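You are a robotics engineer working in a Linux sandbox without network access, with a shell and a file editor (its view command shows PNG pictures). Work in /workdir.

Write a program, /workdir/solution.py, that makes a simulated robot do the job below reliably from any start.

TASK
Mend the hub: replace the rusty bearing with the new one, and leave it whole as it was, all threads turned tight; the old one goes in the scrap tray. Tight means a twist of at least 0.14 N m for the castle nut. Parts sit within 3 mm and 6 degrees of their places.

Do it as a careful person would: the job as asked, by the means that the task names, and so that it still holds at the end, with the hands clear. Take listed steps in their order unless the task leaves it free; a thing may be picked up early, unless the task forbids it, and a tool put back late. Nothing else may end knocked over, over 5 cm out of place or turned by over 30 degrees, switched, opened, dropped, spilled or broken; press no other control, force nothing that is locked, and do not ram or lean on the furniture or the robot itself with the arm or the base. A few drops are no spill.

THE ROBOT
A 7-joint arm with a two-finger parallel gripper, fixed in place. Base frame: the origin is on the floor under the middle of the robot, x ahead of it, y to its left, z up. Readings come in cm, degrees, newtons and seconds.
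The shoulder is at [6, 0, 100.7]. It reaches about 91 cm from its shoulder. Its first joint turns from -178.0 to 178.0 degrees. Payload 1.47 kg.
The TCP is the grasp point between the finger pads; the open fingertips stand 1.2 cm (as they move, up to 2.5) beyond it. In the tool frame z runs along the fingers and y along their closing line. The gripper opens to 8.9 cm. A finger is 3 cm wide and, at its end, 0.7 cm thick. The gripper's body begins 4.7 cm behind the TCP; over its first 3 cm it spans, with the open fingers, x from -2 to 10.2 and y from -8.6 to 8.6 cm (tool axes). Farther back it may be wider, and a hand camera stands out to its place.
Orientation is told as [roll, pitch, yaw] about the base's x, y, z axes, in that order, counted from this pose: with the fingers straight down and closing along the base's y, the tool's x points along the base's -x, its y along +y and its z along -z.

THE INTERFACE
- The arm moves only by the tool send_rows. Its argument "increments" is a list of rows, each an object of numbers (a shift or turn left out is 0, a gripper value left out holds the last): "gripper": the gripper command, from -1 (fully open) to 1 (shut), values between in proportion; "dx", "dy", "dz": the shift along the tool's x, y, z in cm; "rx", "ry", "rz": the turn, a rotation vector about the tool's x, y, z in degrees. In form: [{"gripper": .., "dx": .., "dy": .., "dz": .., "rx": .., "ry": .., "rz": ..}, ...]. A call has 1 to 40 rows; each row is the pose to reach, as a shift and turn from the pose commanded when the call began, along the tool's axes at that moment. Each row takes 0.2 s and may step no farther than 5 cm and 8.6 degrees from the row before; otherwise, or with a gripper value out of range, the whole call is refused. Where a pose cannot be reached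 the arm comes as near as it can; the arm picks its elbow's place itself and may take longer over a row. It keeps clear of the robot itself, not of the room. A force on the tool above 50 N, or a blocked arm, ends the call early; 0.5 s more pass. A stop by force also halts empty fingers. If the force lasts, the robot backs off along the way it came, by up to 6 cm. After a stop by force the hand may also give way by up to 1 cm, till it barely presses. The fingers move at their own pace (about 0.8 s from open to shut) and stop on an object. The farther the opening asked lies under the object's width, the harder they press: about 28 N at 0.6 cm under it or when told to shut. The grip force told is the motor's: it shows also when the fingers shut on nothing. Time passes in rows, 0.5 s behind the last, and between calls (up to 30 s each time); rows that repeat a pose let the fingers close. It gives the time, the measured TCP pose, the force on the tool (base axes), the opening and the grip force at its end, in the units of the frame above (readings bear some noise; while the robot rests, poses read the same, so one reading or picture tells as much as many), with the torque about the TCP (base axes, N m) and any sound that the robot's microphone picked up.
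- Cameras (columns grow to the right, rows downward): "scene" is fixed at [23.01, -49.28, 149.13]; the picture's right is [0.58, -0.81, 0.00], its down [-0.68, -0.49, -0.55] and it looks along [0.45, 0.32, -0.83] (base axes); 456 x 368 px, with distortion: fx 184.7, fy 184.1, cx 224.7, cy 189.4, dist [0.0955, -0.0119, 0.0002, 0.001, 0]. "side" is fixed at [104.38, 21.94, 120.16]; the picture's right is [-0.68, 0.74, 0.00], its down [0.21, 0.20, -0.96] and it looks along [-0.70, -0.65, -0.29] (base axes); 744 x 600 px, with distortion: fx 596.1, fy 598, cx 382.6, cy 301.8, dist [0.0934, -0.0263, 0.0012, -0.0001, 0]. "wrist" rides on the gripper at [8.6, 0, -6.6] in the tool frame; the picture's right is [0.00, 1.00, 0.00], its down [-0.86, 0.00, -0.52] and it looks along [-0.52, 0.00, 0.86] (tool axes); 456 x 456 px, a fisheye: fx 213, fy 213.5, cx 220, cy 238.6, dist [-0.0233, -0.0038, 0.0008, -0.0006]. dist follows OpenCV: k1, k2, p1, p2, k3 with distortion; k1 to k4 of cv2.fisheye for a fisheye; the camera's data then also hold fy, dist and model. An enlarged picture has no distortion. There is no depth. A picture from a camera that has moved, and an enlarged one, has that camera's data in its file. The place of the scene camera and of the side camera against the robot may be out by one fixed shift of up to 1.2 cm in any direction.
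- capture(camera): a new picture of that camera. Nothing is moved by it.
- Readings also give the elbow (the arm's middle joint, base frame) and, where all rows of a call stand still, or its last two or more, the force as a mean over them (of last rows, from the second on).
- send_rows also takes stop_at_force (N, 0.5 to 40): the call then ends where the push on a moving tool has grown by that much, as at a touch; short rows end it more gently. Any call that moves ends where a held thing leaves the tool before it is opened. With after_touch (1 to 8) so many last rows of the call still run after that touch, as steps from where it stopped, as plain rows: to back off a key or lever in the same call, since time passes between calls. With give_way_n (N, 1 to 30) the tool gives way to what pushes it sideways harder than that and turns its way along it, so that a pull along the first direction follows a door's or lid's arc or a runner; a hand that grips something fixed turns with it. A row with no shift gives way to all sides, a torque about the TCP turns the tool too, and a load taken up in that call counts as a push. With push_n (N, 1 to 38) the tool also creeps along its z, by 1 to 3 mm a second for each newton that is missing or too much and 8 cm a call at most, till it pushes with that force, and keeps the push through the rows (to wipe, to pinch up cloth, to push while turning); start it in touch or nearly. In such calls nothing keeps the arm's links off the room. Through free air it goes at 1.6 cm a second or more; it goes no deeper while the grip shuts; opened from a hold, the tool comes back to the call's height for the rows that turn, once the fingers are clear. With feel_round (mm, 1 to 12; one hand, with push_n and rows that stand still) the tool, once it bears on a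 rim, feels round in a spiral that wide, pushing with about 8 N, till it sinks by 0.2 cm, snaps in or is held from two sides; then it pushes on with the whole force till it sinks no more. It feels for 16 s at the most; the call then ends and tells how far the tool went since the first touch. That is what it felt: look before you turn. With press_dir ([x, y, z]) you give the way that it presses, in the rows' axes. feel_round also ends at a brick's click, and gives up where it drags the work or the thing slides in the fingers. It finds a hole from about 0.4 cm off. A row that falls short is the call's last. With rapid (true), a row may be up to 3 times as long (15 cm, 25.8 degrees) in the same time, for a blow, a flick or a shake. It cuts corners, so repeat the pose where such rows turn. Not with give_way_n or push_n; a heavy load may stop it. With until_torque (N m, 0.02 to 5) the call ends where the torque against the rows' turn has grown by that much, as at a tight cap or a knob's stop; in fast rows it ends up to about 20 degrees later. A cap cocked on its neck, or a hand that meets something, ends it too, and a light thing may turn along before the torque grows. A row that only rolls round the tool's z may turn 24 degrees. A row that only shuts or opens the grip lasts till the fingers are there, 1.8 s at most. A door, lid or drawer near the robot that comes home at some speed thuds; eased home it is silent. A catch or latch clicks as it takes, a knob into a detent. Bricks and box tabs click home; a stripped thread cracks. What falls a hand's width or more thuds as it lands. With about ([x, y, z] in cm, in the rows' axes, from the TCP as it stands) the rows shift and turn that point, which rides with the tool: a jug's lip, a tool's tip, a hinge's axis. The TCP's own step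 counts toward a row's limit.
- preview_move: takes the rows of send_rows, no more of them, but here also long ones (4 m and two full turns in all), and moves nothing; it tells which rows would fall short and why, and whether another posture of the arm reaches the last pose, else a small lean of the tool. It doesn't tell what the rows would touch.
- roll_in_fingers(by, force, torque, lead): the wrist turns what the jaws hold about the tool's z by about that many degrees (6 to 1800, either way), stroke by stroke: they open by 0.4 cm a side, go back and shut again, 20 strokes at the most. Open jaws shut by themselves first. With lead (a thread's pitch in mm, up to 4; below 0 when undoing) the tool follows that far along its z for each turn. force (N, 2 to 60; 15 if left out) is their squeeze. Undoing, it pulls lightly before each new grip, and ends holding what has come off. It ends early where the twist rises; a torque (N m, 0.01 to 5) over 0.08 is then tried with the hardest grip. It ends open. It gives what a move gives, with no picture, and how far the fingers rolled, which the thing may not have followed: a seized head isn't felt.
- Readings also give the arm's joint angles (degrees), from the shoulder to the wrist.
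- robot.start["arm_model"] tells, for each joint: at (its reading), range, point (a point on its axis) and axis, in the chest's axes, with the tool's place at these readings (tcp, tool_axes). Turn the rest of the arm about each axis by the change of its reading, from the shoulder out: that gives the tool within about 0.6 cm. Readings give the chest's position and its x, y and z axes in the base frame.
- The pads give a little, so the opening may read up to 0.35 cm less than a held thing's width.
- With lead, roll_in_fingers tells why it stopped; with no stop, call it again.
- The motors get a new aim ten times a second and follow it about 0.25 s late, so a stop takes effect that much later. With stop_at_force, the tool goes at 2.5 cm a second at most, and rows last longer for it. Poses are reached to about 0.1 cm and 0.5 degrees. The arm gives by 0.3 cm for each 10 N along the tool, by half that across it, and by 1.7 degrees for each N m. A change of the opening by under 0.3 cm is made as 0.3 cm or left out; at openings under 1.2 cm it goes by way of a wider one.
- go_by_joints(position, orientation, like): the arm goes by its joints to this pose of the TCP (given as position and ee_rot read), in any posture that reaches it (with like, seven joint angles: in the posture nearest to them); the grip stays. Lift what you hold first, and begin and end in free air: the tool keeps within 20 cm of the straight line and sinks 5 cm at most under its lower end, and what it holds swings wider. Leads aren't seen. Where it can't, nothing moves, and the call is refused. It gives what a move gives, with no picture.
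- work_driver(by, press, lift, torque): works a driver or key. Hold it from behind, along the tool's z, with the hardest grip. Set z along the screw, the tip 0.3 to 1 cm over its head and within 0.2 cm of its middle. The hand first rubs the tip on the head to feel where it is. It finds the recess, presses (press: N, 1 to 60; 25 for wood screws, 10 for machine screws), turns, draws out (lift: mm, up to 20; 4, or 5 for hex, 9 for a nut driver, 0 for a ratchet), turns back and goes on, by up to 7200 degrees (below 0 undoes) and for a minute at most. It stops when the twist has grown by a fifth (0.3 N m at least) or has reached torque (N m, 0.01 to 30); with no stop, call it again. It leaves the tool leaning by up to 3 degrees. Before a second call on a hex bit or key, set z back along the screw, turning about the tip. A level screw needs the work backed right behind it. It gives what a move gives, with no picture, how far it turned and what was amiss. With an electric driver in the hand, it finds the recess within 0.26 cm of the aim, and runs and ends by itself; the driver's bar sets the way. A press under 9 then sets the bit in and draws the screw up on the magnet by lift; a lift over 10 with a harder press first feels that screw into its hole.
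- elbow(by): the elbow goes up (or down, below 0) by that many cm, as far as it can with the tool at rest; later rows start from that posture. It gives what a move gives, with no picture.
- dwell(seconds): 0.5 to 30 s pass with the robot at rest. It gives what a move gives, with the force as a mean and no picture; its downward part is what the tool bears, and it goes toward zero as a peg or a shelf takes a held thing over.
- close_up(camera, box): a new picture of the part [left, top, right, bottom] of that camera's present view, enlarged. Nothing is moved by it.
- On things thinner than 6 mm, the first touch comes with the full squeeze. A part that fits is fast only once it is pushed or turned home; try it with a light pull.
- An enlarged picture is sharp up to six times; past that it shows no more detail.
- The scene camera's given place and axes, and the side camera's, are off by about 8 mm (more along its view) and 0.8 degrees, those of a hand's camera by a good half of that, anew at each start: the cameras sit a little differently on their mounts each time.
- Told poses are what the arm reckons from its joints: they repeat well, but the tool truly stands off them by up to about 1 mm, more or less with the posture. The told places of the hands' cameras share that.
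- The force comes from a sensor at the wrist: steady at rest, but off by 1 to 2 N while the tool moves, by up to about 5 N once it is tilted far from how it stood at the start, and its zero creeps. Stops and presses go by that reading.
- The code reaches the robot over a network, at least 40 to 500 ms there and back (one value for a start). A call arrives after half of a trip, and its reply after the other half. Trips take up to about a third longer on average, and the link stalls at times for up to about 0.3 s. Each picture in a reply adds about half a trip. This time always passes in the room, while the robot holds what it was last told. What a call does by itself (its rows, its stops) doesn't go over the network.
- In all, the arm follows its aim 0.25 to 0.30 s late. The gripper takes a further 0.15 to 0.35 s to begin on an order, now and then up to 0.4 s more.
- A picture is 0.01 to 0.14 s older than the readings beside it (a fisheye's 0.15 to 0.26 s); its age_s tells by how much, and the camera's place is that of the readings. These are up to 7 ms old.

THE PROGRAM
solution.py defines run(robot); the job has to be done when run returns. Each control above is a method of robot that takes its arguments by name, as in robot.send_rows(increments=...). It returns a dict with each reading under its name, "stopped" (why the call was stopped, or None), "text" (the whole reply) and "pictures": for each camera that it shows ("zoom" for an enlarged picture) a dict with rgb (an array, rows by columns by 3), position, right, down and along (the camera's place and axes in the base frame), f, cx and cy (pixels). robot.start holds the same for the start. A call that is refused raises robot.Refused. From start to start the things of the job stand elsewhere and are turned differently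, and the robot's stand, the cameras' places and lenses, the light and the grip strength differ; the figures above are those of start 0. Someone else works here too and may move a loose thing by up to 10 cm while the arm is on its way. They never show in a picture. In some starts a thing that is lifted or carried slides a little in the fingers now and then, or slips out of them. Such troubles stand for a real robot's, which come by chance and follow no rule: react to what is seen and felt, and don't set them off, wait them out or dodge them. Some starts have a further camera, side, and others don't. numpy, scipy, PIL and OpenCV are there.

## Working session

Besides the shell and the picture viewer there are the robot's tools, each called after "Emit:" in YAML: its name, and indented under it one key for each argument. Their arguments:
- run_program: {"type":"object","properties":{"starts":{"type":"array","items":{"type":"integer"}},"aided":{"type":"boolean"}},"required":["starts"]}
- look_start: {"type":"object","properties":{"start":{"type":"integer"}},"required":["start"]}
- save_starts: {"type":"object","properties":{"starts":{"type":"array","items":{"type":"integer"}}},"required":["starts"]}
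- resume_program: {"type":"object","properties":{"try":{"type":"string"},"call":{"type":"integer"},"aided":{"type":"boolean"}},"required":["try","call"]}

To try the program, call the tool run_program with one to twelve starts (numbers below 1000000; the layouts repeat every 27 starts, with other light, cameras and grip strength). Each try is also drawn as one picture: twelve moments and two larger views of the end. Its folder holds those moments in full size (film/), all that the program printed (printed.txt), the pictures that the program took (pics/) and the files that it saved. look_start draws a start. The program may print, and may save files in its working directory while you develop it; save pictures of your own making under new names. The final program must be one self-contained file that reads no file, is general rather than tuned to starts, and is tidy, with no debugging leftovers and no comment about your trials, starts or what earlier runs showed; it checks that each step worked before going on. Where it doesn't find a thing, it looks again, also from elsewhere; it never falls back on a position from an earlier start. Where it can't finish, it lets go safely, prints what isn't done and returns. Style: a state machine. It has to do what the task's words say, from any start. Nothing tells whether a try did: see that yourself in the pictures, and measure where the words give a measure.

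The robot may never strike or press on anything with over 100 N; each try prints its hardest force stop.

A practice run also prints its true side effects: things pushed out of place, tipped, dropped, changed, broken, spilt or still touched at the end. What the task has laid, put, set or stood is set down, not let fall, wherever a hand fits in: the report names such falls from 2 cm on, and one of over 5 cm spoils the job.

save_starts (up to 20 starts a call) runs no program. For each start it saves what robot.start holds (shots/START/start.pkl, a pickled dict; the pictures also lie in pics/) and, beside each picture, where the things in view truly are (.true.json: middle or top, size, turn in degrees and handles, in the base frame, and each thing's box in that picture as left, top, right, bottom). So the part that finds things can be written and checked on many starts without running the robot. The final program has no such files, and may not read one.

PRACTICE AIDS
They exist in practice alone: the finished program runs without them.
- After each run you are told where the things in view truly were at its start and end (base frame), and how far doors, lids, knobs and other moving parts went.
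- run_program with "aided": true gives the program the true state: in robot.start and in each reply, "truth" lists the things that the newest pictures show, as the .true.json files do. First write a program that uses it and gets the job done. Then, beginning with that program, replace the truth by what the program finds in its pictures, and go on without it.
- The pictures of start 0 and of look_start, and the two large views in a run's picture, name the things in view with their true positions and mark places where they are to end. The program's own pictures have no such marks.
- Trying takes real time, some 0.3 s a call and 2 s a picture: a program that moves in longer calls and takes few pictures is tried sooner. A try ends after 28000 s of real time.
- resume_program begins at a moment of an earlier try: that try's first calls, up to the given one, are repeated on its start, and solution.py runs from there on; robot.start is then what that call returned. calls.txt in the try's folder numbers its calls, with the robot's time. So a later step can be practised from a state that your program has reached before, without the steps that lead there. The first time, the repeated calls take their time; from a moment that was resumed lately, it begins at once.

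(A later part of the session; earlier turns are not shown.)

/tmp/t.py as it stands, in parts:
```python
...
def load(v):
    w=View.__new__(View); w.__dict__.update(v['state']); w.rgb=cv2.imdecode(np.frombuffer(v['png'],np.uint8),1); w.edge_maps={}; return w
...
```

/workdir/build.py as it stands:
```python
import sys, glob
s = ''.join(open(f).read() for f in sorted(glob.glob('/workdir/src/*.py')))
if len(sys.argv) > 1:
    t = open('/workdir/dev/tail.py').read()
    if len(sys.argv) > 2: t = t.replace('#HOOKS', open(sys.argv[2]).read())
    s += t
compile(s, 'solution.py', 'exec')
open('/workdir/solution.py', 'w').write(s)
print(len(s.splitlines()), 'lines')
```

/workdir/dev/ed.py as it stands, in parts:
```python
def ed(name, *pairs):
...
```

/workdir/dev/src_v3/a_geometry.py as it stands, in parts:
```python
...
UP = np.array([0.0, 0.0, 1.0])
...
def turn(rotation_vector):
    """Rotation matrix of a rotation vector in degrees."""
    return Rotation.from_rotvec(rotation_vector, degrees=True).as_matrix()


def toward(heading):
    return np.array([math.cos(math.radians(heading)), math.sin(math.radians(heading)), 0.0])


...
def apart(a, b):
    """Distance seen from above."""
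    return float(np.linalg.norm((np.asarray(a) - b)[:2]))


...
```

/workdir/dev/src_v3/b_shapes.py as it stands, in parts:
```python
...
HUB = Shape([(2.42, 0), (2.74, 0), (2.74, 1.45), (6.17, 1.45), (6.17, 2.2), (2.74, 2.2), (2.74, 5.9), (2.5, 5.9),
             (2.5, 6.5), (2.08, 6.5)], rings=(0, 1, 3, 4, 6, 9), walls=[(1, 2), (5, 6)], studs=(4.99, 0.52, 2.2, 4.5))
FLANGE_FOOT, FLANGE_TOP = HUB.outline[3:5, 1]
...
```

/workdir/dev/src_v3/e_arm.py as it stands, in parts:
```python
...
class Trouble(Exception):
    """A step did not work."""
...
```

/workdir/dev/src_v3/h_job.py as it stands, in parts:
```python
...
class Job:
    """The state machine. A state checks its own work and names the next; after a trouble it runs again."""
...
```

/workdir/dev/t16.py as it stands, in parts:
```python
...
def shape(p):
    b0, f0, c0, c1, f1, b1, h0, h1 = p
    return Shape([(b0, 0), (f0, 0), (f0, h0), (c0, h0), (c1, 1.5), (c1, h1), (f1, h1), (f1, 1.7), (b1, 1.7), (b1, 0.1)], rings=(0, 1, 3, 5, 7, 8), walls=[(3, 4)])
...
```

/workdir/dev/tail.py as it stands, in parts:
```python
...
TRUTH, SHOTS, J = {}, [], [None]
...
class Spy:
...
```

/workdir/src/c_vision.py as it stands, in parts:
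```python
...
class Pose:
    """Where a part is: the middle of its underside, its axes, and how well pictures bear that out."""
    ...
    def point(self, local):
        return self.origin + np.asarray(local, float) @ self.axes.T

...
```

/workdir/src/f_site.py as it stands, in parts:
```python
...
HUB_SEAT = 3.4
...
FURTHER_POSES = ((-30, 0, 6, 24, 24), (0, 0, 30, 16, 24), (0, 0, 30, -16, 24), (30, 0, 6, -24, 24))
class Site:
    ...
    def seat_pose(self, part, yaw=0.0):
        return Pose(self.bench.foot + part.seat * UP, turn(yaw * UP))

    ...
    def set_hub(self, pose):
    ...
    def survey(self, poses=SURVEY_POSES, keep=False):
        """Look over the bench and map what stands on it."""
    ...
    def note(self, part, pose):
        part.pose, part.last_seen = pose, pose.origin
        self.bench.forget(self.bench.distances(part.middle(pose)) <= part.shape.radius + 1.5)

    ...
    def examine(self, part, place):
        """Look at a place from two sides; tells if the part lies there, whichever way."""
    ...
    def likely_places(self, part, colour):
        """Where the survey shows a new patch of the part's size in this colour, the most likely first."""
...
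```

```bash
cd /workdir; cat src/g_hands.py
```

```text
# ---------------------------------------------------------------- handling

FOOT_TILT = 52.0        # only a slanted hand gets down to the spindle's foot
FAR_TILT = 25.0         # a slanted hand reaches further, too
CLEARANCE = 1.5         # between a carried part and what it passes over
LEAST_OBSTACLE = 3.5    # a carried part clears this height anywhere
ANY_TILT = 90
SQUEEZE = 0.8           # the opening asked lies this far under the part's width
LIES_STILL = 0.978      # the levelness at which a part that is let go stays in its place
DRAG = 4.5              # how far a part that is hemmed in is drawn
MOUNT_STAGES = (13.6, 10.6, 8.0, 5.9, 4.7)
WASHER_STAGES = (8.0, 5.9)  # the hub's heights just before the spindle's tip meets its washers

Way = collections.namedtuple('Way', 'heading tilt spare')


class Hands:
    """Takes parts, carries them and sets them down."""

    def __init__(self, arm, site):
        self.arm, self.site = arm, site
        self.held = None
        self.grasp = None       # the held part's pose in the tool's frame
        self.failed_ways = []
        self.misses = collections.Counter()     # of each part, since it was last dragged clear

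    # -- taking

    def ways(self, part, tilt):
        """The ways to take the part; on the spindle there is only one."""
        site = self.site
        if not site.on_spindle(part):
            return part.ways(site.heading, tilt)
        heading = min((way[0] for way in part.ways(site.heading, 0)), key=lambda h: abs(wrap(h - site.heading)))
        return [(heading, FOOT_TILT if part.shape is BEARING else 0, 0)]

    def choose_way(self, part, tilt):
        site, bench = self.site, self.site.bench
        grown = bench.grown(site.placed(but=part))
        rated = []
        for heading, slant, drawback in self.ways(part, tilt):
            position, axes = part.grip_pose(part.pose, heading, slant)
            drawback += abs(wrap(heading - site.heading)) / 150 * (1 + max(slant, 0) / 25)
            drawback += sum(2 * np.allclose(axes, a, atol=0.3) + np.allclose(axes[2], a[2], atol=0.1)
                            for p, a in self.failed_ways if apart(position, p) < 2)
            for spare in part.spares:
                opening = part.span(part.pose, heading) + spare
                if not bench.pinches_tray(position, axes, opening):
                    room = bench.room(grown, position, axes, opening)
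                    rated.append((drawback - room - 0.7 * spare, Way(heading, slant, spare), position, axes))
        unreachable = set()
        for _, way, position, axes in sorted(rated, key=lambda rating: rating[0])[:60]:
            if way[:2] not in unreachable and self.reachable(position, axes):
                return way
            unreachable.add(way[:2])
        raise Missed(f'the fingers cannot get at the {part.name}')

    def reachable(self, position, axes):
        return self.arm.can_reach([(at_height(position, self.site.bench.z + TRAVEL_HEIGHT), axes), (position, axes)])

    def hover(self, position):
        return at_height(position, min(position[2] + 7, self.site.bench.z + TRAVEL_HEIGHT))

    def aim_at(self, part, tilt):
        """Hover over the part until a look bears out the way in which it is to be taken."""
        arm, site = self.arm, self.site
        if part.pose is None:
            site.search(part)
        if site.on_spindle(part) and part is not site.cap:
            site.see_axis(FOOT_TILT if part.shape is BEARING else 0.0)
        way = self.choose_way(part, tilt)
        for _ in range(4):
            position, axes = part.grip_pose(part.pose, *way[:2])
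            arm.opening = min(part.span(part.pose, way.heading) + way.spare, FULL_OPENING)
            site.travel(self.hover(position), axes)
            if site.look(part, part.pose):
                headings = (heading for heading, _, _ in self.ways(part, tilt))
                way = way._replace(heading=min(headings, key=lambda heading: abs(wrap(heading - way.heading))))
            else:
                site.search(part)
                way = self.choose_way(part, tilt)
            position, axes = part.grip_pose(part.pose, *way[:2])
            if apart(position, arm.position) < 0.9 and np.allclose(axes, arm.axes, atol=0.12):
                return way
        raise Trouble(f'the {part.name} does not stay where it is seen')

    def straddle(self, part, tilt=0.0):
        """Bring the open fingers round the part; returns the width at which they will meet it."""
        arm = self.arm
        way = self.aim_at(part, tilt)
        position, axes = part.grip_pose(part.pose, *way[:2])
        width = part.grip_width(part.pose, way.heading)
        arm.opening = min(part.span(part.pose, way.heading) + way.spare, FULL_OPENING)
        arm.move(at_height(position, arm.position[2]), axes)
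        arm.trim()
        if not arm.sink(position[2], guard=3):
            arm.trim()
        elif arm.position[2] > position[2] + 0.45 - min(part.grip_height, 0):
            self.failed_ways.append((position, axes))
            raise Missed(f'the fingers were stopped above the {part.name}')
        elif part.thin:     # fingers that do not press on the ground ride over it
            arm.move(arm.position - 0.4 * UP)
        else:
            arm.move(arm.position + (0.03 + (fingertip(width) - fingertip(arm.opening)) * -axes[2, 2]) * UP)
        return width

    def pick(self, part, tilt=0.0):
        """Take the part, unscrewing it if it is the nut on its thread, and lift it clear."""
        arm, site = self.arm, self.site
        width = self.straddle(part, tilt)
        if part is site.nut and site.on_spindle(part):
            grasp = part.resting(0, np.zeros(3), part.phase)
            grasp = Pose([0, 0, arm.frame.local(part.pose.origin)[2]], attitude(0).T @ grasp.axes)
            reason = arm.roll(by=-1800, force=30, torque=0.5, lead=-THREAD_PITCH)
            if 'still held' not in reason:
                raise Trouble(f'the {part.name} did not come off: {reason}')
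        else:
            grasp = Pose(arm.frame.local(part.pose.origin), arm.frame.axes.T @ part.pose.axes)
        arm.set_opening(width - SQUEEZE)
        if abs(arm.hand[2] - width) > 0.45:
            self.failed_ways.append((arm.position, arm.axes))
            raise Missed(f'the fingers did not close on the {part.name}')
        self.held, self.grasp, arm.held_width, part.pose = part, self.squared(part, grasp), arm.hand[2], None
        self.lift()

    @staticmethod
    def squared(part, grasp):
        """The grasp after the closing pads have centred the part and squared it up."""
        axis = grasp.axes[:, 2]
        square = unit(axis * ([1, 0, 1] if abs(axis[1]) < 0.7 else [0, 1, 0]))
        axes = turn(np.degrees(np.cross(axis, square))) @ grasp.axes
        return Pose(part.middle(grasp) * [1, 0, 1] - part.shape.height / 2 * axes[:, 2], axes)

    def fetch(self, part, tilt=0.0, leeway=5):
        """Get the part into the hand upright and at this tilt, setting it down in between as often as that takes."""
        if part is self.site.hub:
            self.right_hub()
        elif self.misses[part] >= 2 and part.pose and not self.site.on_spindle(part):
            self.drag_clear(part)
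        for _ in range(6):
            try:
                self.pick(part, tilt)
            except Missed:
                self.misses[part] += 1
                raise
            upright = part.levelness(attitude(0, self.levelling_tilt()) @ self.grasp.axes) > 0.99
            if upright and abs(self.levelling_tilt() - tilt) < leeway:
                return
            self.park(tilt)
        raise Trouble(f'the {part.name} cannot be set upright')

    def drag_clear(self, part):
        """Press the shut fingers on a part that is hemmed in, and draw it to where there is more room."""
        arm, site, bench = self.arm, self.site, self.site.bench
        middle, placed = part.middle(part.pose), site.placed(but=part)
        clear = bench.clearance(bench.heights(placed) > part.lowest(part.pose) - bench.z + 0.3)
        if clear[bench.cells(middle)] > part.shape.radius + 2.5:
            return
        paths = [middle + np.outer((0.3, 1, 2, DRAG), toward(heading)) for heading in range(0, 360, 15)]
        start, *_, end = max(paths, key=lambda path: clear[bench.cells(path)].sum())
        position, grown = at_height(start, part.highest(part.pose) + fingertip(0)), bench.grown(placed)
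        attitudes = [attitude(site.heading + turned) for turned in (0, 45, -45, 90, -90)]
        axes = max(attitudes, key=lambda axes: (self.reachable(position, axes), bench.room(grown, position, axes, 0)))
        self.misses[part], arm.opening = 0, 0
        site.travel(self.hover(position), axes)
        arm.sink(position[2] - 1.2, guard=5, slow=2.0)
        if arm.position[2] < position[2] + 0.3:
            part.pose, part.last_seen = None, end
            arm.move(arm.position - 0.2 * UP)
            arm.move(arm.position + end - start, step=0.4)
        arm.move(self.hover(arm.position), step=1.0)
        arm.set_opening(FULL_OPENING)

    # -- a hub that has fallen over

    def right_hub(self):
        """Tip it from its nose onto its side, and from there onto its foot."""
        site, hub = self.site, self.site.hub
        for _ in range(4):
            if hub.pose is None:
                site.search(hub)
            pose, axis = hub.pose, hub.pose.axes[:, 2]
            if hub.upright(pose):
                return
            site.straighten_arm()
            if pose.tilt > 160:
                way = self.clearest_way(pose.origin)
                hinge = pose.point(HUB.height * UP) + NOSE_RADIUS * way
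                self.tip_hub([(pose.origin + 1.3 * UP, attitude(heading_of(-way)))], hub.width, hinge, way, 44)
                hub.last_seen = hinge + 1.5 * way
            else:
                way, rim = -unit(FLAT * axis), unit(UP - axis[2] * axis)
                hinge = pose.point(FLANGE_TOP * UP) - HUB.radius * rim
                if not site.bench.seen_bare(hinge + 13 * way):
                    raise Trouble('the hub would be tipped off the bench')
                self.tip_hub(hub.flange_grips(rim), FLANGE_TOP - FLANGE_FOOT, hinge, way, pose.tilt - 62)
                hub.last_seen = hinge + HUB.radius * way
        raise Trouble('the hub cannot be set upright')

    def clearest_way(self, place):
        """The direction in which it has room to roll over from a place; across the arm is the easiest."""
        bench = self.site.bench
        heights, outward = bench.heights(self.site.placed(but=self.site.hub)), unit(place - self.arm.shoulder)

        def drawback(way):
            in_the_way = sum(heights[bench.distances(place + step * way) < 8].mean() for step in (7, 14))
            return in_the_way + apart(place + 10 * way, bench.foot) / 20 + abs(way @ outward) / 2

        return min((toward(heading) for heading in range(0, 360, 20)), key=drawback)

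    def tip_hub(self, grips, width, hinge, way, angle):
        """Take it by one of these grips, swing it this way over a hinge on the bench and let it fall on."""
        arm, site, bench = self.arm, self.site, self.site.bench
        arm.opening = width + 2.4
        swings = [turn(a * np.cross(UP, way)) for a in np.arange(0, angle, 3)]
        grown = bench.grown(site.placed(but=site.hub))
        paths = [[(hinge + swing @ (position - hinge), swing @ axes) for swing in swings] for position, axes in grips]
        paths.sort(key=lambda path: -min(bench.room(grown, *pose, arm.opening) for pose in path[::5]))
        for path in paths:
            position, axes = path[0]
            above = at_height(position, bench.z + TRAVEL_HEIGHT), attitude(heading_of(axes[:, 0]))
            before = position - 4 * axes[:, 2], axes
            if arm.can_reach([above, before, *path[::5], path[-1]]):
                break
        else:
            raise Trouble('the hub is out of reach')
        site.travel(*above)
        site.hub.pose = None
        if arm.move(*before, step=0.5, guard=7) or arm.move(position, step=0.5, guard=4):
            raise Trouble('the fingers were stopped above the hub')
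        arm.set_opening(width - SQUEEZE)
        arm.follow(path)
        arm.set_opening(width + 2.4)
        arm.move(arm.position - 5 * arm.axes[:, 2], step=1.0)

    # -- holding

    def held_pose(self):
        frame = self.arm.frame
        return Pose(frame.point(self.grasp.origin), frame.axes @ self.grasp.axes)

    def check_grasp(self):
        """See how the part sits in the fingers now, most often as before or lower; returns the view."""
        part, guess, frame = self.held, self.held_pose(), self.arm.frame
        x, y, z = frame.axes.T
        view = self.arm.close_view(part.middle(guess), part.shape.radius + 1.5)
        small = slides(0.08 * y) + (spins(4 * guess.axes[:, 2]) if part.period else [])
        others = [(SPINDLE, Pose(self.site.bench.foot))]
        best = fit([view], part.shape, guess, slides(0.8 * UP) + small, others)
        for reach, swing, gain in ((0.3, 0, 1.03), (1.5, 0, 1.03), (0.4, 8, 1.12)):
            pose = fit([view], part.shape, best, slides(reach * x, reach * z) + spins(swing * y) + small, others)
            if pose.score > best.score * (1.25 if part is self.site.nut else gain):
                best = pose
        if best.score >= part.least_score:
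            self.grasp = Pose(frame.local(best.origin), frame.axes.T @ best.axes)
        return view

    def passing_heights(self, poses):
        """For each pose, the lowest height of the TCP at which hand and held part clear what is below."""
        bench = self.site.bench
        tops = bench.z + CLEARANCE + np.clip(bench.grown(self.site.placed())[-1], LEAST_OBSTACLE, SPINDLE.height)
        load = self.grasp.point(np.vstack([self.held.shape.hull, np.zeros(3)]))
        body = np.vstack([hand_points(round(self.arm.held_width, 1)), load])
        return np.array([(tops[bench.cells(position + body @ axes.T)] - body @ axes[2]).max()
                         for position, axes in poses])

    def lift(self):
        """Raise the held part until it is clear of its surroundings."""
        arm = self.arm
        for _ in range(3):
            height = self.passing_heights([(arm.position, arm.axes)])[0]
            if height < arm.position[2] + 0.25:
                break
            arm.move(at_height(arm.position, height), step=2.0)
            self.check_grasp()

    def carry(self, position, axes):
        """Take the held part to above a pose, slowly and no higher than need be: a slip then does little harm."""
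        arm = self.arm
        shift, spin = arm.way_to(at_height(position, arm.position[2]), axes)
        shares = np.linspace(0, 1, math.ceil(max(np.linalg.norm(shift), np.linalg.norm(spin) / 5)) + 2)
        poses = [(arm.position + arm.axes @ (share * shift), arm.axes @ turn(share * spin)) for share in shares]
        heights = self.passing_heights(poses)
        heights[0] = max(heights[0], arm.position[2])
        heights = np.minimum(np.maximum.accumulate(heights), np.maximum.accumulate(heights[::-1])[::-1])
        steps = np.arange(len(poses))
        heights = (heights - 1.5 * np.maximum(np.abs(steps[:, None] - steps) - 1, 0)).max(1)
        if heights[0] > arm.position[2] + 0.5:
            arm.move(at_height(arm.position, heights[0]), step=2.0)
        arm.follow([(at_height(position, height), axes) for (position, axes), height in zip(poses, heights)])

    def levelling_tilt(self, least=LEAST_TILT, most=MOST_TILT):
        """The tilt of the hand that brings the held part nearest to upright; its present one if that will do."""
        tilts = np.arange(least, most + 0.1, 0.5)
        best = max(tilts, key=lambda tilt: self.held.levelness(attitude(0, tilt) @ self.grasp.axes))
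        present = round(math.degrees(math.asin(self.arm.axes[2, 0])))
        return present if abs(best - present) < 2 and least <= present <= most else best

    def hand_pose(self, place, heading, tilt):
        """Where the hand is when the held part stands on the place."""
        axes = attitude(heading, tilt)
        pose = Pose(axes @ self.grasp.origin, axes @ self.grasp.axes)
        return place - at_height(self.held.middle(pose), self.held.lowest(pose)), axes

    # -- setting down

    def descend(self, place, heading, stages, tilts=(LEAST_TILT, MOST_TILT)):
        """Lower the held part onto a place, aiming anew at each stage's height; tells how far above it touched."""
        arm, bench, part = self.arm, self.site.bench, self.held

        def aim(point):
            return self.hand_pose(point, heading, self.levelling_tilt(*tilts))

        self.carry(*aim(place))
        for stage in stages:
            if arm.sink(aim(at_height(place, bench.z + stage))[0][2], part.touch, slow=1.2):
                break
            place = self.see_through_bore(self.check_grasp(), place)
            arm.move(*aim(at_height(place - self.washers_offset(place, stage), bench.z + stage)))
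            arm.trim()
        else:
            arm.sink(aim(place)[0][2] - 0.8, part.touch, slow=2.0)
        self.check_grasp()
        return part.lowest(self.held_pose()) - place[2]

    def release(self):
        """Open the fingers and draw them off; returns the pose in which the part was left."""
        arm, part, pose = self.arm, self.held, self.held_pose()
        opening, arm.held_width, self.held = arm.held_width + 1.4, None, None
        part.last_seen = pose.origin
        arm.set_opening(opening)
        if part.levelness(pose.axes) < LIES_STILL:      # it may fall toward the hand
            arm.move(arm.position - 2 * part.shape.radius * arm.axes[:, 2], step=1.0)
        arm.move(self.hover(arm.position), step=2.0)
        return pose

    def free_spots(self, part):
        """Bare places for the part, the best first: near the hub, and out of the slanted hand's way."""
        site, bench = self.site, self.site.bench
        taken = bench.heights(site.placed(but=part)) > 0
        goals = [site.seat_pose(site.new_bearing), site.new_bearing.pose, bench.tray]
        for goal in filter(None, goals if part is not site.new_bearing else []):
            pose = site.new_bearing.grip_pose(Pose(goal.origin), site.heading, FOOT_TILT)
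            taken |= bench.underside(*pose, 6.5) < part.shape.height + 2.5
        if part is not site.hub and site.on_spindle(site.hub):
            for spot in self.free_spots(site.hub)[:1]:
                taken |= bench.distances(spot) < HUB.radius + 1
        clear = bench.clearance(taken) - part.shape.radius
        reach = bench.distances(self.arm.shoulder)
        cost = bench.distances(bench.foot) - 5 * np.minimum(clear, 3.5)
        cost[(clear < 0.5) | (reach < NEAREST + 3) | (reach > FARTHEST) | (bench.distances(bench.foot) > 38)] = np.inf
        spots = []
        while np.isfinite(cost.min()) and len(spots) < 40:
            spots.append(bench.points[np.unravel_index(np.argmin(cost), cost.shape)])
            cost[bench.distances(spots[-1]) < 3] = np.inf
        return spots

    def choose_place(self, places, tilt, next_tilt):
        """The first place and heading with room for the hand now and at the next grip, else the roomiest."""
        site, part = self.site, self.held
        grown = site.bench.grown(site.placed())
        crown = attitude(0, tilt) @ self.grasp.axes[:, 2]
        aside = heading_of(crown) if abs(crown[2]) < 0.5 else 0     # left on its side, it is to point the hand's way
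        rated = []
        for rank, place in enumerate(places):
            for turned in (0, 30, -30, 60, -60, 90, -90) if aside or max(tilt, next_tilt) > 20 else (0,):
                heading = site.heading + turned
                poses = self.hand_pose(place, heading - aside, tilt), part.grip_pose(Pose(place), heading, next_tilt)
                room = min(site.bench.room(grown, *pose, part.width + 1.6) for pose in poses)
                rated.append((rank / 30 + abs(turned) / 150 - room, place, heading - aside, poses))
        for _ in range(2):
            for _, place, heading, poses in sorted(rated, key=lambda rating: rating[0])[:40]:
                if all(self.reachable(*pose) for pose in poses):
                    return place, heading
            self.untwist()
        raise Trouble(f'there is no place for the {part.name}')

    def set_down(self, places, next_tilt=0.0):
        """Set the held part on one of the places, as near upright as the hand can turn it, and look at it."""
        site, part = self.site, self.held
        place, heading = self.choose_place(places, self.levelling_tilt(), next_tilt)
        if self.descend(place, heading, [place[2] - site.bench.z + 3.5]) > 1.3:
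            site.bench.clutter[site.bench.distances(place) < part.shape.radius + 1] = TRAY_RIM
            raise Trouble(f'something is under the {part.name}')
        pose = self.release()
        if part.levelness(pose.axes) >= LIES_STILL:
            site.look(part, part.resting(180 * (pose.tilt > 90), at_height(pose.origin, place[2]), pose.yaw))
        site.straighten_arm()

    def park(self, next_tilt=0.0):
        self.set_down(self.free_spots(self.held), next_tilt)

    def see_through_bore(self, view, place):
        """The place, moved onto the spindle's tip if that shows clearly through the held bearing."""
        bench = self.site.bench
        if self.held is not self.site.new_bearing or apart(place, bench.foot) > ON_AXIS:
            return place
        pose = fit([view], SPINDLE, Pose(at_height(place, bench.z)), level(0.4), [(BEARING, self.held_pose())])
        return at_height(pose.origin, place[2]) if pose.score > 0.45 else place

    def see_riding_washer(self):
        """The toothed washer's pose, if it is seen to lie flat on top of the held hub."""
        part, hub = self.site.lock_washer, self.held_pose()
        guess = Pose(hub.point((part.seat - HUB_SEAT) * UP), hub.axes)
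        pose = fit_turned([self.arm.close_view(guess.origin, 2.8)], part.shape, guess, level(0.45), part.period)
        return pose if pose.score >= part.least_score else None

    def washers_offset(self, place, stage):
        """How far the washers that ride in the held hub lie off its axis, when they are next to be threaded."""
        site = self.site
        if self.held is not site.hub or stage not in WASHER_STAGES or apart(place, site.bench.foot) > ON_AXIS:
            return 0
        washer = self.see_riding_washer()
        return np.clip(FLAT * (washer.origin - site.hub.middle(self.held_pose())), -0.25, 0.25) if washer else 0

    def mount_stages(self, rest):
        """The heights at which to aim anew. If washers catch on the tip and tilt, the hub goes back up a stage."""
        yield from (stage for stage in MOUNT_STAGES if stage > rest + 0.6)
        for _ in range(3):
            if self.held is not self.site.hub or self.see_riding_washer():
                return
            yield from MOUNT_STAGES[-2:]

    def untwist(self):
        """Put the arm in its usual posture, unless it holds the hub, whose loose washers must stay level."""
        if self.held is not self.site.hub:
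            self.site.go_home()

    def mount(self, axis, rest):
        """Lower the held part on this axis until it comes to rest at this height, and keep hold of it."""
        site, part = self.site, self.held
        place, heading = at_height(axis, site.bench.z + rest), site.heading
        tilts, gaps = (LEAST_TILT, MOST_TILT), (0.5, 0.5)
        if part is site.hub:
            heading += wrap(heading_of(self.arm.axes[:, 0]) - self.held_pose().yaw, part.period)
        elif part is site.nut:  # it stands only a little higher on the spindle's tip than on the thread
            tilts, gaps = (0, 0), (0.2, 0.2, 0.3, 0.5)
        elif part.shape is BEARING:
            tilts = (FOOT_TILT - 3, MOST_TILT)
        if not self.reachable(*self.hand_pose(place, heading, self.levelling_tilt(*tilts))):
            self.untwist()
        for gap in gaps:
            if self.descend(place, heading, self.mount_stages(rest), tilts) < gap:
                return
            self.lift()
        raise Trouble(f'the {part.name} does not go down on the spindle')

    def tamp(self):
        """Run the fingertips down beside the thread: that levels a washer which hangs askew on it."""
        arm, site = self.arm, self.site
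        arm.opening = 2.2
        for turned in (0, 60):
            site.travel(site.bench.foot + TRAVEL_HEIGHT * UP, attitude(site.heading + turned))
            arm.trim()
            arm.sink(site.bench.z + site.nut.seat + 0.2 + fingertip(arm.opening), guard=8, slow=2.5)

    def lose(self):
        """Note that the held part is gone."""
        self.held.last_seen = self.held_pose().origin
        self.held = self.arm.held_width = None

    def let_go(self):
        """Leave the hand empty, open and clear of everything."""
        arm = self.arm
        if self.held:
            try:
                self.lift()
                self.park()
            except Slipped:
                self.lose()
            except (Trouble, arm.robot.Refused):
                if self.held:
                    arm.sink(self.site.bench.z, self.held.touch)
                    self.release()
        arm.set_opening(arm.hand[2] + 1.2)
        arm.move(at_height(arm.position, max(arm.position[2], self.site.bench.z + TRAVEL_HEIGHT)), step=2.0)
```

```bash
cd /workdir; cat src/h_job.py
```

```text
# --------------------------------------------------------------------- job

ATTEMPTS = 12
PINCH_ATTEMPTS = 24     # a washer that lies flat gives the pads little hold
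NUT_TORQUE = 0.25       # N m; the task asks for at least 0.14
NUT_REST = 12.4         # height at which the nut meets its thread
CAP_PUSH = 25.0


class Job:
    """The state machine. A state checks its own work and names the next; after a trouble it runs again."""

    STEPS = {'find_hub': 'finding the hub',
             'map_bench': 'finding the tray and the new bearing',
             'take_cap_off': 'taking the dust cap off',
             'take_nut_off': 'unscrewing the castle nut',
             'take_hub_off': 'lifting the hub off',
             'scrap_old_bearing': 'laying the rusty bearing in the scrap tray',
             'seat_new_bearing': 'seating the new bearing',
             'put_hub_on': 'putting the hub back',
             'complete_stack': 'putting the outer bearing and the washers back',
             'start_nut': 'putting the castle nut back',
             'tighten_nut': 'tightening the castle nut',
             'press_cap_on': 'pressing the dust cap on',
             'finish': 'making sure that the rusty bearing is still in the tray'}

    def __init__(self, robot):
        self.robot = robot
        self.arm = Arm(robot)
        self.site = Site(self.arm)
        self.hands = Hands(self.arm, self.site)

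    def run(self):
        state, failures = 'find_hub', collections.Counter()
        while state != 'done':
            try:
                state = getattr(self, state)()
            except Exception as trouble:    # whatever went wrong, the hand has to get clear
                print(f'Trouble with {self.STEPS[state]}: {trouble}')
                failures[state] += 1
                self.recover(trouble)
                if failures[state] == (PINCH_ATTEMPTS if state == 'complete_stack' else ATTEMPTS):
                    steps = list(self.STEPS.values())
                    print('Not done: ' + '; '.join(steps[steps.index(self.STEPS[state]):]))
                    return
        print('The hub is mended.')

    def recover(self, trouble):
        if isinstance(trouble, Slipped):
            self.hands.lose()
        if self.site.bench:
            try:
                self.hands.let_go()
                self.site.go_home()
            except Exception as further:
                print(f'Trouble with getting clear: {further}')

    def put_aside(self, part):
        self.hands.fetch(part, leeway=ANY_TILT)
        self.hands.park()
        if part.pose is None:
            raise Trouble(f'the {part.name} is not where it was set down')

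    def put_on(self, part, tilt=0.0, leeway=5):
        """Lay a loose part on its seat, unless it has found its way there already."""
        site, hands = self.site, self.hands
        if part.pose is None:
            site.search(part)
        if not site.seated(part):
            site.see_axis(tilt)
            hands.fetch(part, tilt, leeway)
            hands.mount(site.bench.foot, part.seat)
            pose = hands.release()
            if tilt == FOOT_TILT:
                site.go_home()
            site.look_from_above(part, site.seat_pose(part, pose.yaw))
        if not site.seated(part):
            raise Trouble(f'the {part.name} is not on its seat')

    def see_washers(self):
        """Look for the washers on the spindle; tells if both are seated."""
        site, washers = self.site, (self.site.washer, self.site.lock_washer)
        for part in washers:
            if part.pose is None or site.on_spindle(part):
                site.look_from_above(part, site.seat_pose(part))
        return all(map(site.seated, washers))

    def find_hub(self):
        self.site.find_hub()
        self.site.calibrate()
        return 'map_bench'

    def map_bench(self):
        site = self.site
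        site.survey(keep=True)
        if site.bench.tray is None:
            site.survey(FURTHER_POSES, keep=True)
        if site.bench.tray is None:
            raise Trouble('the scrap tray was not found')
        site.comb(site.new_bearing)
        site.first_views = list(site.views)
        return 'take_cap_off'

    def take_cap_off(self):
        self.put_aside(self.site.cap)
        return 'take_nut_off'

    def take_nut_off(self):
        self.put_aside(self.site.nut)
        return 'take_hub_off'

    def take_hub_off(self):
        site = self.site
        self.put_aside(site.hub)
        site.note(site.old_bearing, site.seat_pose(site.old_bearing))
        return 'scrap_old_bearing'

    def scrap_old_bearing(self):
        site, hands, old = self.site, self.hands, self.site.old_bearing
        if old.pose is None:
            site.search(old)
        site.see_tray_again()
        if not site.bench.in_tray(old.pose.origin):
            tilt = FAR_TILT if apart(site.bench.tray.origin, self.arm.shoulder) > FARTHEST else 0.0
            hands.fetch(old, tilt, ANY_TILT)
            hands.set_down([site.bench.tray.point([along, 0, TRAY_FLOOR]) for along in (0, 1.5, -1.5)], tilt)
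            site.see_tray_again()
        if old.pose is None or not site.bench.in_tray(old.pose.origin):
            raise Trouble(f'the {old.name} is not seen in the tray')
        return 'seat_new_bearing'

    def seat_new_bearing(self):
        self.put_on(self.site.new_bearing, FOOT_TILT)
        return 'put_hub_on'

    def put_hub_on(self):
        self.put_on(self.site.hub)
        return 'complete_stack'

    def complete_stack(self):
        """The outer bearing and the washers ride on with the hub; one that fell off is put back by itself."""
        site = self.site
        if not self.see_washers():
            self.hands.tamp()
            self.see_washers()
        if not site.seated(site.washer):
            for part in filter(site.on_spindle, (site.lock_washer, site.washer)):
                self.put_aside(part)
            self.put_on(site.outer_bearing, leeway=ANY_TILT)
            self.put_on(site.washer, PINCH_TILT, ANY_TILT)
        self.put_on(site.lock_washer, PINCH_TILT, ANY_TILT)
        return 'start_nut'

    def start_nut(self):
        site, hands, nut = self.site, self.hands, self.site.nut
        if nut.pose is None:
            site.search(nut)
        if not site.on_spindle(nut):
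            site.see_axis()
            hands.fetch(nut)
            hands.mount(site.bench.foot, NUT_REST)
            self.arm.roll(by=360, force=20, torque=NUT_TORQUE, lead=THREAD_PITCH, calls=1)
            nut.pose = hands.release()
        return 'tighten_nut'

    def tighten_nut(self):
        site, arm, nut = self.site, self.arm, self.site.nut
        if not site.look_from_above(nut, site.seat_pose(nut).moved(np.r_[0.4 * UP, 0, 0, 0])):
            return 'start_nut'
        self.hands.straddle(nut)
        reason = arm.roll(by=1800, force=20, torque=NUT_TORQUE, lead=THREAD_PITCH)
        arm.move(self.hands.hover(arm.position), step=2.0)
        site.look_from_above(nut, site.seat_pose(nut))
        if 'rose to the torque' not in reason or not site.seated(nut):
            raise Trouble(f'the {nut.name} is not tight on its seat: {reason}')
        return 'press_cap_on'

    def press_cap_on(self):
        site, arm, hands, cap = self.site, self.arm, self.hands, self.site.cap
        if cap.pose is None:
            site.search(cap)
        if apart(cap.pose.origin, site.bench.foot) < HUB.radius:    # an earlier attempt left it on the hub
            self.put_aside(cap)
        site.see_axis()
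        axis = site.hub.pose.origin if site.look(site.hub, site.seat_pose(site.hub, site.heading)) else site.bench.foot
        hands.fetch(cap)
        hands.mount(axis, cap.seat)
        arm.move(arm.position - 2 * UP, step=0.1, guard=CAP_PUSH)
        clicked = 'snap' in arm.reply['text']
        hands.release()
        site.look_from_above(cap, site.seat_pose(cap))
        if not (clicked and site.seated(cap)):
            raise Trouble(f'the {cap.name} has not clicked home')
        return 'finish'

    def finish(self):
        site, old = self.site, self.site.old_bearing
        if old.pose:
            site.look_from_above(old, old.pose)
        self.scrap_old_bearing()
        site.go_home()
        return 'done'


def run(robot):
    Job(robot).run()
```

```bash
cd /workdir; cp dev/src_v3/c_vision.py src/c_vision.py; cp dev/src_v3/f_site.py src/f_site.py
cat > /tmp/e.py <<'EOF'
from ed import ed
ed('f_', ('    def comb(self, part):', "        raise Trouble(f'the {part.name} was not found')"),
'''    def suspected_places(self, part):
        """Lists of places: as the survey suggests, between the hub's studs, as a survey further out suggests."""
        yield self.likely_places(part, part.colour)
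        if part.thin and self.hub.pose:     # too faint there to show in a wide view
            yield [self.hub.pose.point(FLANGE_MIDDLE * toward(a) + FLANGE_TOP * UP) for a in range(0, 360, 90)]
        self.survey(FURTHER_POSES, keep=True)
        yield self.likely_places(part, part.colour)
        yield self.likely_places(part, 'thing')

    def comb(self, part):
        """Examine the best few of each list of suspected places."""
        tried = []
        for places in self.suspected_places(part):
            for place in [p for p in places if all(apart(p, t) > 1.5 for t in tried)][:4]:
                tried.append(place)
                if self.examine(part, place):
                    return
''')
ed('b_', "NOSE_RADIUS = HUB.outline[8, 0]\n", "FLANGE_MIDDLE = HUB.outline[4:6, 0].mean()\nNOSE_RADIUS = HUB.outline[8, 0]\n")
EOF
cat dev/ed.py; cd dev; PYTHONPATH=. python /tmp/e.py; cd ..; tail -28 src/f_site.py; ls runs | tail -15; ls shots; sed -n 350,366p runs/079_start3022/calls.txt | cut -c1-200
```

```text
def ed(name, *pairs):
    import glob
    p = name if name.startswith('/') else glob.glob(f'/workdir/src/{name}*')[0]
    s = open(p).read()
    for a, b in zip(pairs[::2], pairs[1::2]):
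        if isinstance(a, tuple):
            i = s.index(a[0]); j = s.index(a[1], i) if a[1] else len(s); s = s[:i] + b + s[j:]
        else:
            assert s.count(a) == 1, (s.count(a), a)
            s = s.replace(a, b)
    open(p, 'w').write(s)
        if apart(part.last_seen, self.bench.foot) < 4:
            if self.look_from_above(part, self.seat_pose(part).moved(np.r_[0.3 * UP, 0, 0, 0])):
                return
        elif self.examine(part, self.ground()[self.bench.cells(part.last_seen)]):
            return
        self.survey()
        self.comb(part)

    def suspected_places(self, part):
        """Lists of places: as the survey suggests, between the hub's studs, as a survey further out suggests."""
        yield self.likely_places(part, part.colour)
        if part.thin and self.hub.pose:     # too faint there to show in a wide view
            yield [self.hub.pose.point(FLANGE_MIDDLE * toward(a) + FLANGE_TOP * UP) for a in range(0, 360, 90)]
        self.survey(FURTHER_POSES, keep=True)
        yield self.likely_places(part, part.colour)
        yield self.likely_places(part, 'thing')

    def comb(self, part):
        """Examine the best few of each list of suspected places."""
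        tried = []
        for places in self.suspected_places(part):
            for place in [p for p in places if all(apart(p, t) > 1.5 for t in tried)][:4]:
                tried.append(place)
                if self.examine(part, place):
                    return
        raise Trouble(f'the {part.name} was not found')


078_start177
078_start178
078_start179
079_start1003
079_start180
079_start181
079_start182
079_start2011
079_start3022
079_start4035
079_start5047
079_start6058
079_start7069
079_start8080
079_start9091
0
1
10
11
12
13
132
135
14
15
16
17
18
19
2
20
21
22
23
24
25
26
3
32
4
5
6
7
8
9
350 659.5 s send_rows
351 662.8 s send_rows
352 664.0 s dwell
353 664.0 s close_up
354 666.1 s send_rows
355 668.1 s send_rows
356 668.2 s preview_move
357 669.4 s send_rows
358 670.4 s send_rows
359 671.5 s dwell
360 671.6 s close_up
361 672.2 s preview_move
362 673.2 s send_rows
363 674.4 s dwell
364 674.5 s close_up
365 674.7 s preview_move
366 675.7 s send_rows
```

Emit:
save_starts:
  starts: [3022]

```text
shots/3022: start.pkl, pics/000_scene.true.json, pics/000_wrist.true.json, pics/000_side.true.json
```

```bash
cd /workdir; grep -n "STATE\|PRINT" runs/079_start3022/log.txt | head -40; grep -n "fit look \(hub\|cap\|nut\|brg\)" runs/079_start3022/log.txt | cut -c1-170 | head -40; ls runs/079_start3022; cat runs/079_start3022/printed.txt | tail -30 | cut -c1-250
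```

```text
1:STATE find_hub t 1.2
34:STATE map_bench t 32.8
94:STATE take_cap_off t 61.9
140:STATE take_nut_off t 118.4
197:STATE take_hub_off t 346.9
250:STATE scrap_old_bearing t 406.2
313:STATE seat_new_bearing t 479.6
409:STATE put_hub_on t 579.3
498:STATE complete_stack t 671.5
589:PRINT Trouble with putting the outer bearing and the washers back: the toothed washer was not found
590:STATE recover the toothed washer was not found t 794.0
598:STATE complete_stack t 803.5
675:PRINT Trouble with putting the outer bearing and the washers back: the toothed washer was not found
676:STATE recover the toothed washer was not found t 913.4
684:STATE complete_stack t 922.6
774:PRINT Trouble with putting the outer bearing and the washers back: the toothed washer was not found
775:STATE recover the toothed washer was not found t 1045.3
783:STATE complete_stack t 1054.7
861:PRINT Trouble with putting the outer bearing and the washers back: the toothed washer was not found
862:STATE recover the toothed washer was not found t 1166.3
870:STATE complete_stack t 1175.9
947:PRINT Trouble with putting the outer bearing and the washers back: the toothed washer was not found
948:STATE recover the toothed washer was not found t 1286.3
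956:STATE complete_stack t 1295.9
1036:PRINT Trouble with putting the outer bearing and the washers back: the toothed washer was not found
1037:STATE recover the toothed washer was not found t 1410.1
1045:STATE complete_stack t 1419.5
1122:PRINT Trouble with putting the outer bearing and the washers back: the toothed washer was not found
1123:STATE recover the toothed washer was not found t 1529.5
1131:STATE complete_stack t 1538.9
1206:PRINT Trouble with putting the outer bearing and the washers back: the toothed washer was not found
1207:STATE recover the toothed washer was not found t 1645.8
1215:STATE complete_stack t 1655.0
1277:PRINT Trouble with putting the outer bearing and the washers back: the toothed washer was not found
1278:STATE recover the toothed washer was not found t 1748.7
1286:STATE complete_stack t 1761.4
1365:PRINT Trouble with putting the outer bearing and the washers back: the toothed washer was not found
1366:STATE recover the toothed washer was not found t 1874.8
1374:STATE complete_stack t 1884.3
1464:PRINT Trouble with putting the outer bearing and the washers back: the toothed washer was not found
calls.txt
film
film.png
log.txt
pics
printed.txt
shots.pkl
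solution.py
Trouble with putting the outer bearing and the washers back: the toothed washer was not found
Trouble with putting the outer bearing and the washers back: the toothed washer was not found
Trouble with putting the outer bearing and the washers back: the toothed washer was not found
Trouble with putting the outer bearing and the washers back: the toothed washer was not found
Trouble with putting the outer bearing and the washers back: the toothed washer was not found
Trouble with putting the outer bearing and the washers back: the toothed washer was not found
Trouble with putting the outer bearing and the washers back: the toothed washer was not found
Trouble with putting the outer bearing and the washers back: the toothed washer was not found
Trouble with putting the outer bearing and the washers back: the toothed washer was not found
Trouble with putting the outer bearing and the washers back: the toothed washer was not found
Trouble with putting the outer bearing and the washers back: the toothed washer was not found
Trouble with putting the outer bearing and the washers back: the toothed washer was not found
Trouble with putting the outer bearing and the washers back: the toothed washer was not found
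Trouble with putting the outer bearing and the washers back: the toothed washer was not found
Trouble with putting the outer bearing and the washers back: the toothed washer was not found
Trouble with putting the outer bearing and the washers back: the toothed washer was not found
Trouble with putting the outer bearing and the washers back: the toothed washer was not found
Trouble with putting the outer bearing and the washers back: the toothed washer was not found
Trouble with putting the outer bearing and the washers back: the toothed washer was not found
Trouble with putting the outer bearing and the washers back: the toothed washer was not found
Trouble with putting the outer bearing and the washers back: the toothed washer was not found
Trouble with putting the outer bearing and the washers back: the toothed washer was not found
Trouble with putting the outer bearing and the washers back: the toothed washer was not found
Trouble with putting the outer bearing and the washers back: the toothed washer was not found
Not done: putting the outer bearing and the washers back; putting the castle nut back; tightening the castle nut; pressing the dust cap on; making sure that the rusty bearing is still in the tray
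```

```bash
cd /workdir; cat > dev/h_flange.py <<'EOF'
KNOWN = {'3022': ([65.70,-30.40,74.0], -45.01, [0.19,0.6,-0.71,-0.16,-0.11,-0.01])}
WHICH = '3022'
_spy = Spy.__init__
def spy(s, robot):
    _spy(s, robot)
    s.start = dict(pickle.load(open(f'/workdir/shots/{WHICH}/start.pkl', 'rb')), **{k: v for k, v in robot.start.items() if k != 'pictures'})
Spy.__init__ = spy
def find_hub(self):
    site, arm = self.site, self.arm
    foot, heading, mount = KNOWN[WHICH]
    arm.mount_error = np.array(mount)
    site.set_hub(Pose(np.add(foot, HUB_SEAT * UP), turn(heading * UP)))
    site.cap.pose = None
    site.survey()
    for part, name in ((site.cap, 'dust cap'), (site.nut, 'castle nut'), (site.old_bearing, 'rusty bearing')):
        t = TRUTH[name]
        site.note(part, Pose(np.array(t['centre']) - part.shape.height / 2 * UP, turn(t['yaw'] * UP)))
    site.note(site.new_bearing, site.seat_pose(site.new_bearing))
    site.first_views = list(site.views)
    return 'complete_stack'
Job.find_hub = find_hub
EOF
python build.py dev dev/h_flange.py
```

```text
2086 lines
```

Emit:
resume_program:
  try: "079_start3022"
  call: 359
  aided: true

```text
start 3022: the program ran to its end; ended at 1360 s after 377 calls; force stops 0; side effects: none; picture: runs/081_start3022/film.png
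truly, at the start (base frame, cm): new bearing middle [53.8, -17.4, 74.8], turned -36.0 degrees; flanged hub body middle [65.8, -30.4, 80.6], turned -135.0 degrees; dust cap middle [65.8, -30.4, 85.5], turned -135.0 degrees; scrap top [50.1, -45.8, 74.4], turned -165.0 degrees; finned cylinder middle [40.3, -19.1, 77.3], turned -45.0 degrees; scrap tray middle [50.1, -45.8, 75.5], turned -165.0 degrees
truly, at the end (base frame, cm): new bearing middle [65.8, -30.4, 78.2], turned 5.0 degrees; flanged hub body middle [65.8, -30.5, 80.6], turned -142.0 degrees; dust cap middle [65.8, -30.5, 85.5], turned -135.0 degrees; rusty bearing middle [50.1, -45.6, 75.2], turned -165.0 degrees; scrap top [50.1, -45.8, 74.4], turned -165.0 degrees; finned cylinder middle [40.3, -19.1, 77.3], turned -45.0 degrees; copper head gasket middle [67.2, 2.2, 74.1], turned -125.0 degrees
Trouble with putting the outer bearing and the washers back: the fingers did not close on the toothed washer
Trouble with putting the outer bearing and the washers back: the fingers were stopped above the toothed washer
Trouble with putting the outer bearing and the washers back: a pose is out of reach
Trouble with putting the outer bearing and the washers back: the part slipped out of the fingers
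The hub is mended.
```

```bash
cd /workdir; grep -n "STATE\|PRINT\| > \| < " runs/081_start3022/log.txt | cut -c1-190 | head -120
```

```text
1: > survey t 672.7
6: > see_tray [4] t 689.7
7: < see_tray True
9:STATE complete_stack t 689.7
10: > look_from_above spindle washer Pose[ 65.7 -30.4  84.9] t 689.7
14: > look_from_above toothed washer Pose[ 65.7 -30.4  85.2] t 694.6
31: > look_from_above spindle washer Pose[ 65.7 -30.4  84.9] t 726.8
36: > look_from_above toothed washer Pose[ 65.7 -30.4  85.2] t 732.8
43: > search toothed washer t 740.9
44: > look_from_above toothed washer Pose[ 65.7 -30.4  85.5] t 740.9
51: > survey t 752.0
56: > see_tray [4] t 772.0
57: < see_tray True
59: > likely_places toothed washer blue t 772.0
60: < likely_places []
61: > examine toothed washer [ 68.85 -33.55  79.6 ] t 772.0
73: < examine True
74: > see_axis 6.0 t 782.8
78: > pick toothed washer 6.0 t 789.5
79: > straddle toothed washer 6.0 t 789.5
80: > choose_way toothed washer 6.0 t 789.5
81: < choose_way Way(heading=np.float64(320.3122228540028), tilt=6.0, spare=0.7)
93:PRINT Trouble with putting the outer bearing and the washers back: the fingers did not close on the toothed washer
94:STATE recover the fingers did not close on the toothed washer t 809.1
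95: > let_go t 809.1
98: > go_home t 814.2
102:STATE complete_stack t 820.4
103: > look_from_above spindle washer Pose[ 65.71 -30.42  84.9 ] t 820.4
118: > look_from_above spindle washer Pose[ 65.71 -30.42  84.9 ] t 848.0
123: > see_axis 6.0 t 853.9
127: > pick toothed washer 6.0 t 856.9
128: > straddle toothed washer 6.0 t 856.9
129: > choose_way toothed washer 6.0 t 856.9
130: < choose_way Way(heading=np.float64(290.35650930523377), tilt=6.0, spare=0.7)
139:PRINT Trouble with putting the outer bearing and the washers back: the fingers were stopped above the toothed washer
140:STATE recover the fingers were stopped above the toothed washer t 871.4
141: > let_go t 871.4
144: > go_home t 875.2
148:STATE complete_stack t 880.7
149: > look_from_above spindle washer Pose[ 65.7  -30.41  84.9 ] t 880.7
162: > look_from_above spindle washer Pose[ 65.7  -30.41  84.9 ] t 904.8
167: > see_axis 6.0 t 910.7
177:PRINT Trouble with putting the outer bearing and the washers back: a pose is out of reach
178:STATE recover a pose is out of reach t 918.1
179: > let_go t 918.1
182: > go_home t 920.8
186:STATE complete_stack t 927.5
187: > look_from_above spindle washer Pose[ 65.7  -30.42  84.9 ] t 927.5
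200: > look_from_above spindle washer Pose[ 65.7  -30.42  84.9 ] t 951.7
205: > see_axis 6.0 t 957.6
209: > pick toothed washer 6.0 t 960.8
210: > straddle toothed washer 6.0 t 960.8
211: > choose_way toothed washer 6.0 t 960.8
212: < choose_way Way(heading=np.float64(349.028380564639), tilt=6.0, spare=0.7)
223: > lift t 979.2
229: > mount [ 65.7  -30.41  74.  ] 11.2 t 982.6
230: > descend [ 65.7  -30.41  85.2 ] -45.00999999999999 <generator object Hands.mount_stages at 0x7fc64250aea0> (-12.0, 58.0) t 982.6
241:PRINT Trouble with putting the outer bearing and the washers back: the part slipped out of the fingers
242:STATE recover the part slipped out of the fingers t 994.7
243: > let_go t 994.7
246: > go_home t 997.7
250:STATE complete_stack t 1002.8
251: > look_from_above spindle washer Pose[ 65.7  -30.41  84.9 ] t 1002.8
255: > look_from_above toothed washer Pose[ 65.7  -30.41  85.2 ] t 1007.1
259:STATE start_nut t 1009.6
260: > see_axis t 1009.6
264: > pick castle nut 0.0 t 1012.6
265: > straddle castle nut 0.0 t 1012.6
266: > choose_way castle nut 0.0 t 1012.6
267: < choose_way Way(heading=np.float64(135.0), tilt=0.0, spare=1.6)
278: > lift t 1039.9
289: > mount [ 65.71 -30.4   74.  ] 12.4 t 1045.2
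290: > descend [ 65.71 -30.4   86.4 ] -45.00999999999999 <generator object Hands.mount_stages at 0x7fc64250aea0> (0, 0) t 1045.2
305: < descend 0.3072939228269007
306: > lift t 1064.0
312: > descend [ 65.71 -30.4   86.4 ] -45.00999999999999 <generator object Hands.mount_stages at 0x7fc64250aea0> (0, 0) t 1066.7
325: < descend 0.2677223745239701
326: > lift t 1076.4
332: > descend [ 65.71 -30.4   86.4 ] -45.00999999999999 <generator object Hands.mount_stages at 0x7fc64250aea0> (0, 0) t 1079.1
347: < descend -0.270191802319772
349: > release t 1120.6
352:STATE tighten_nut t 1123.2
353: > look_from_above castle nut Pose[ 65.71 -30.4   85.85] t 1123.2
357: > straddle castle nut t 1125.5
358: > see_axis 0.0 t 1125.5
362: > choose_way castle nut 0.0 t 1128.7
363: < choose_way Way(heading=np.float64(314.6675414275878), tilt=0, spare=1.6)
379: > look_from_above castle nut Pose[ 65.71 -30.39  85.45] t 1279.2
383:STATE press_cap_on t 1283.7
384: > see_axis t 1283.7
389: > pick dust cap 0.0 t 1286.8
390: > straddle dust cap 0.0 t 1286.8
391: > choose_way dust cap 0.0 t 1286.8
392: < choose_way Way(heading=np.float64(-45.00999999999999), tilt=0.0, spare=1.6)
403: > lift t 1307.8
409: > mount [ 65.74 -30.52  77.39] 9.3 t 1310.6
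410: > descend [ 65.74 -30.52  83.3 ] -45.00999999999999 <generator object Hands.mount_stages at 0x7fc64250aea0> (-12.0, 58.0) t 1310.6
434: < descend 0.08597003352620902
436: > release t 1340.4
439: > look_from_above dust cap Pose[ 65.71 -30.39  83.3 ] t 1344.4
443:STATE finish t 1347.7
444: > look_from_above rusty bearing Pose[ 50.1 -45.6  74.4] t 1347.7
447:STATE scrap_old_bearing t 1351.6
449: > see_tray [1] t 1354.4
450: < see_tray True
452: > go_home t 1354.4
456:PRINT The hub is mended.
```

View /workdir/runs/081_start3022/film.png

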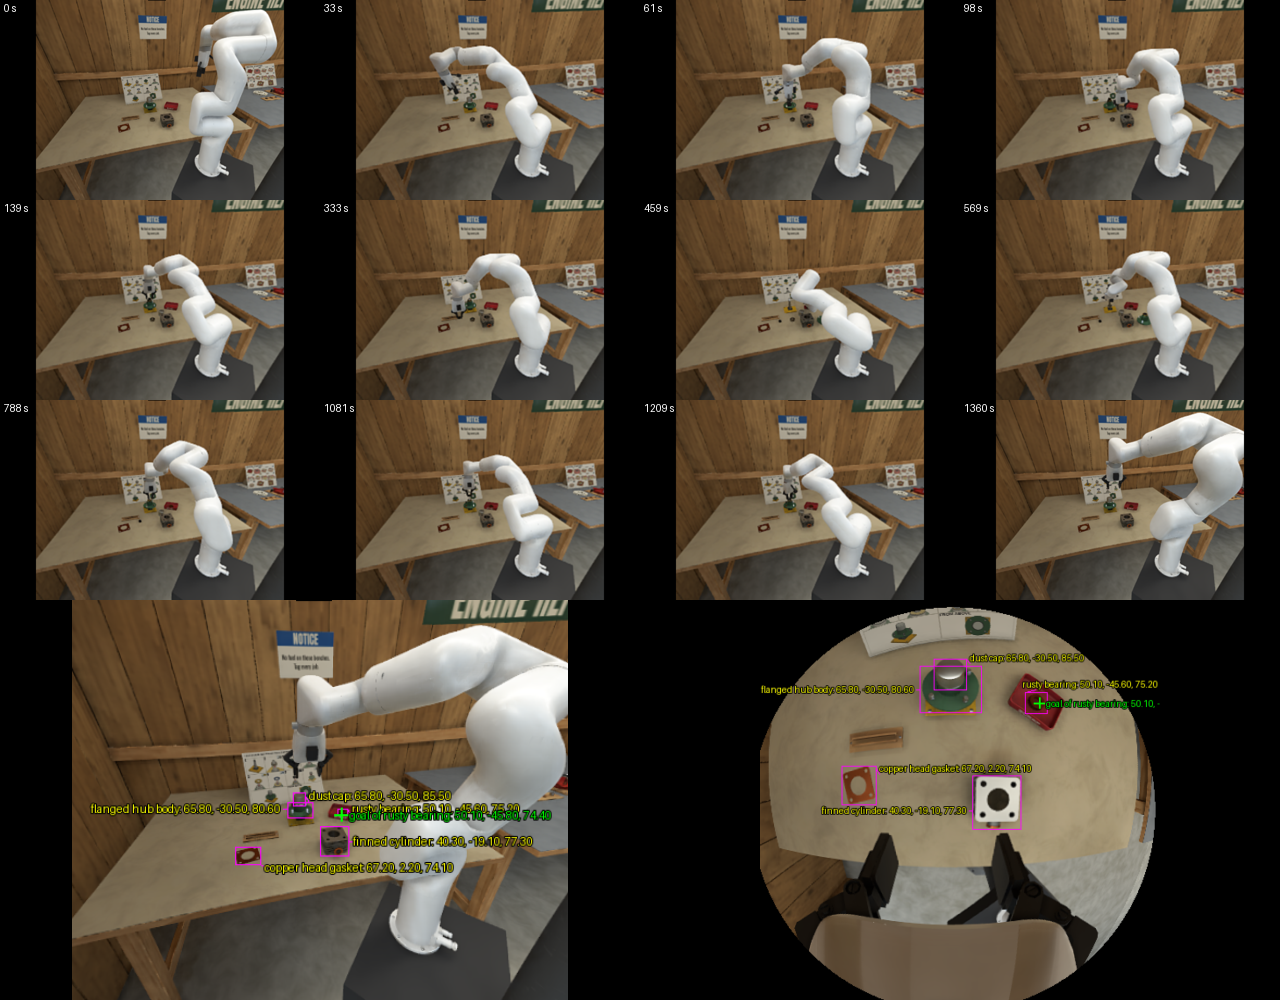

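```bash
cd /workdir; python build.py dev
```

```text
2065 lines
```

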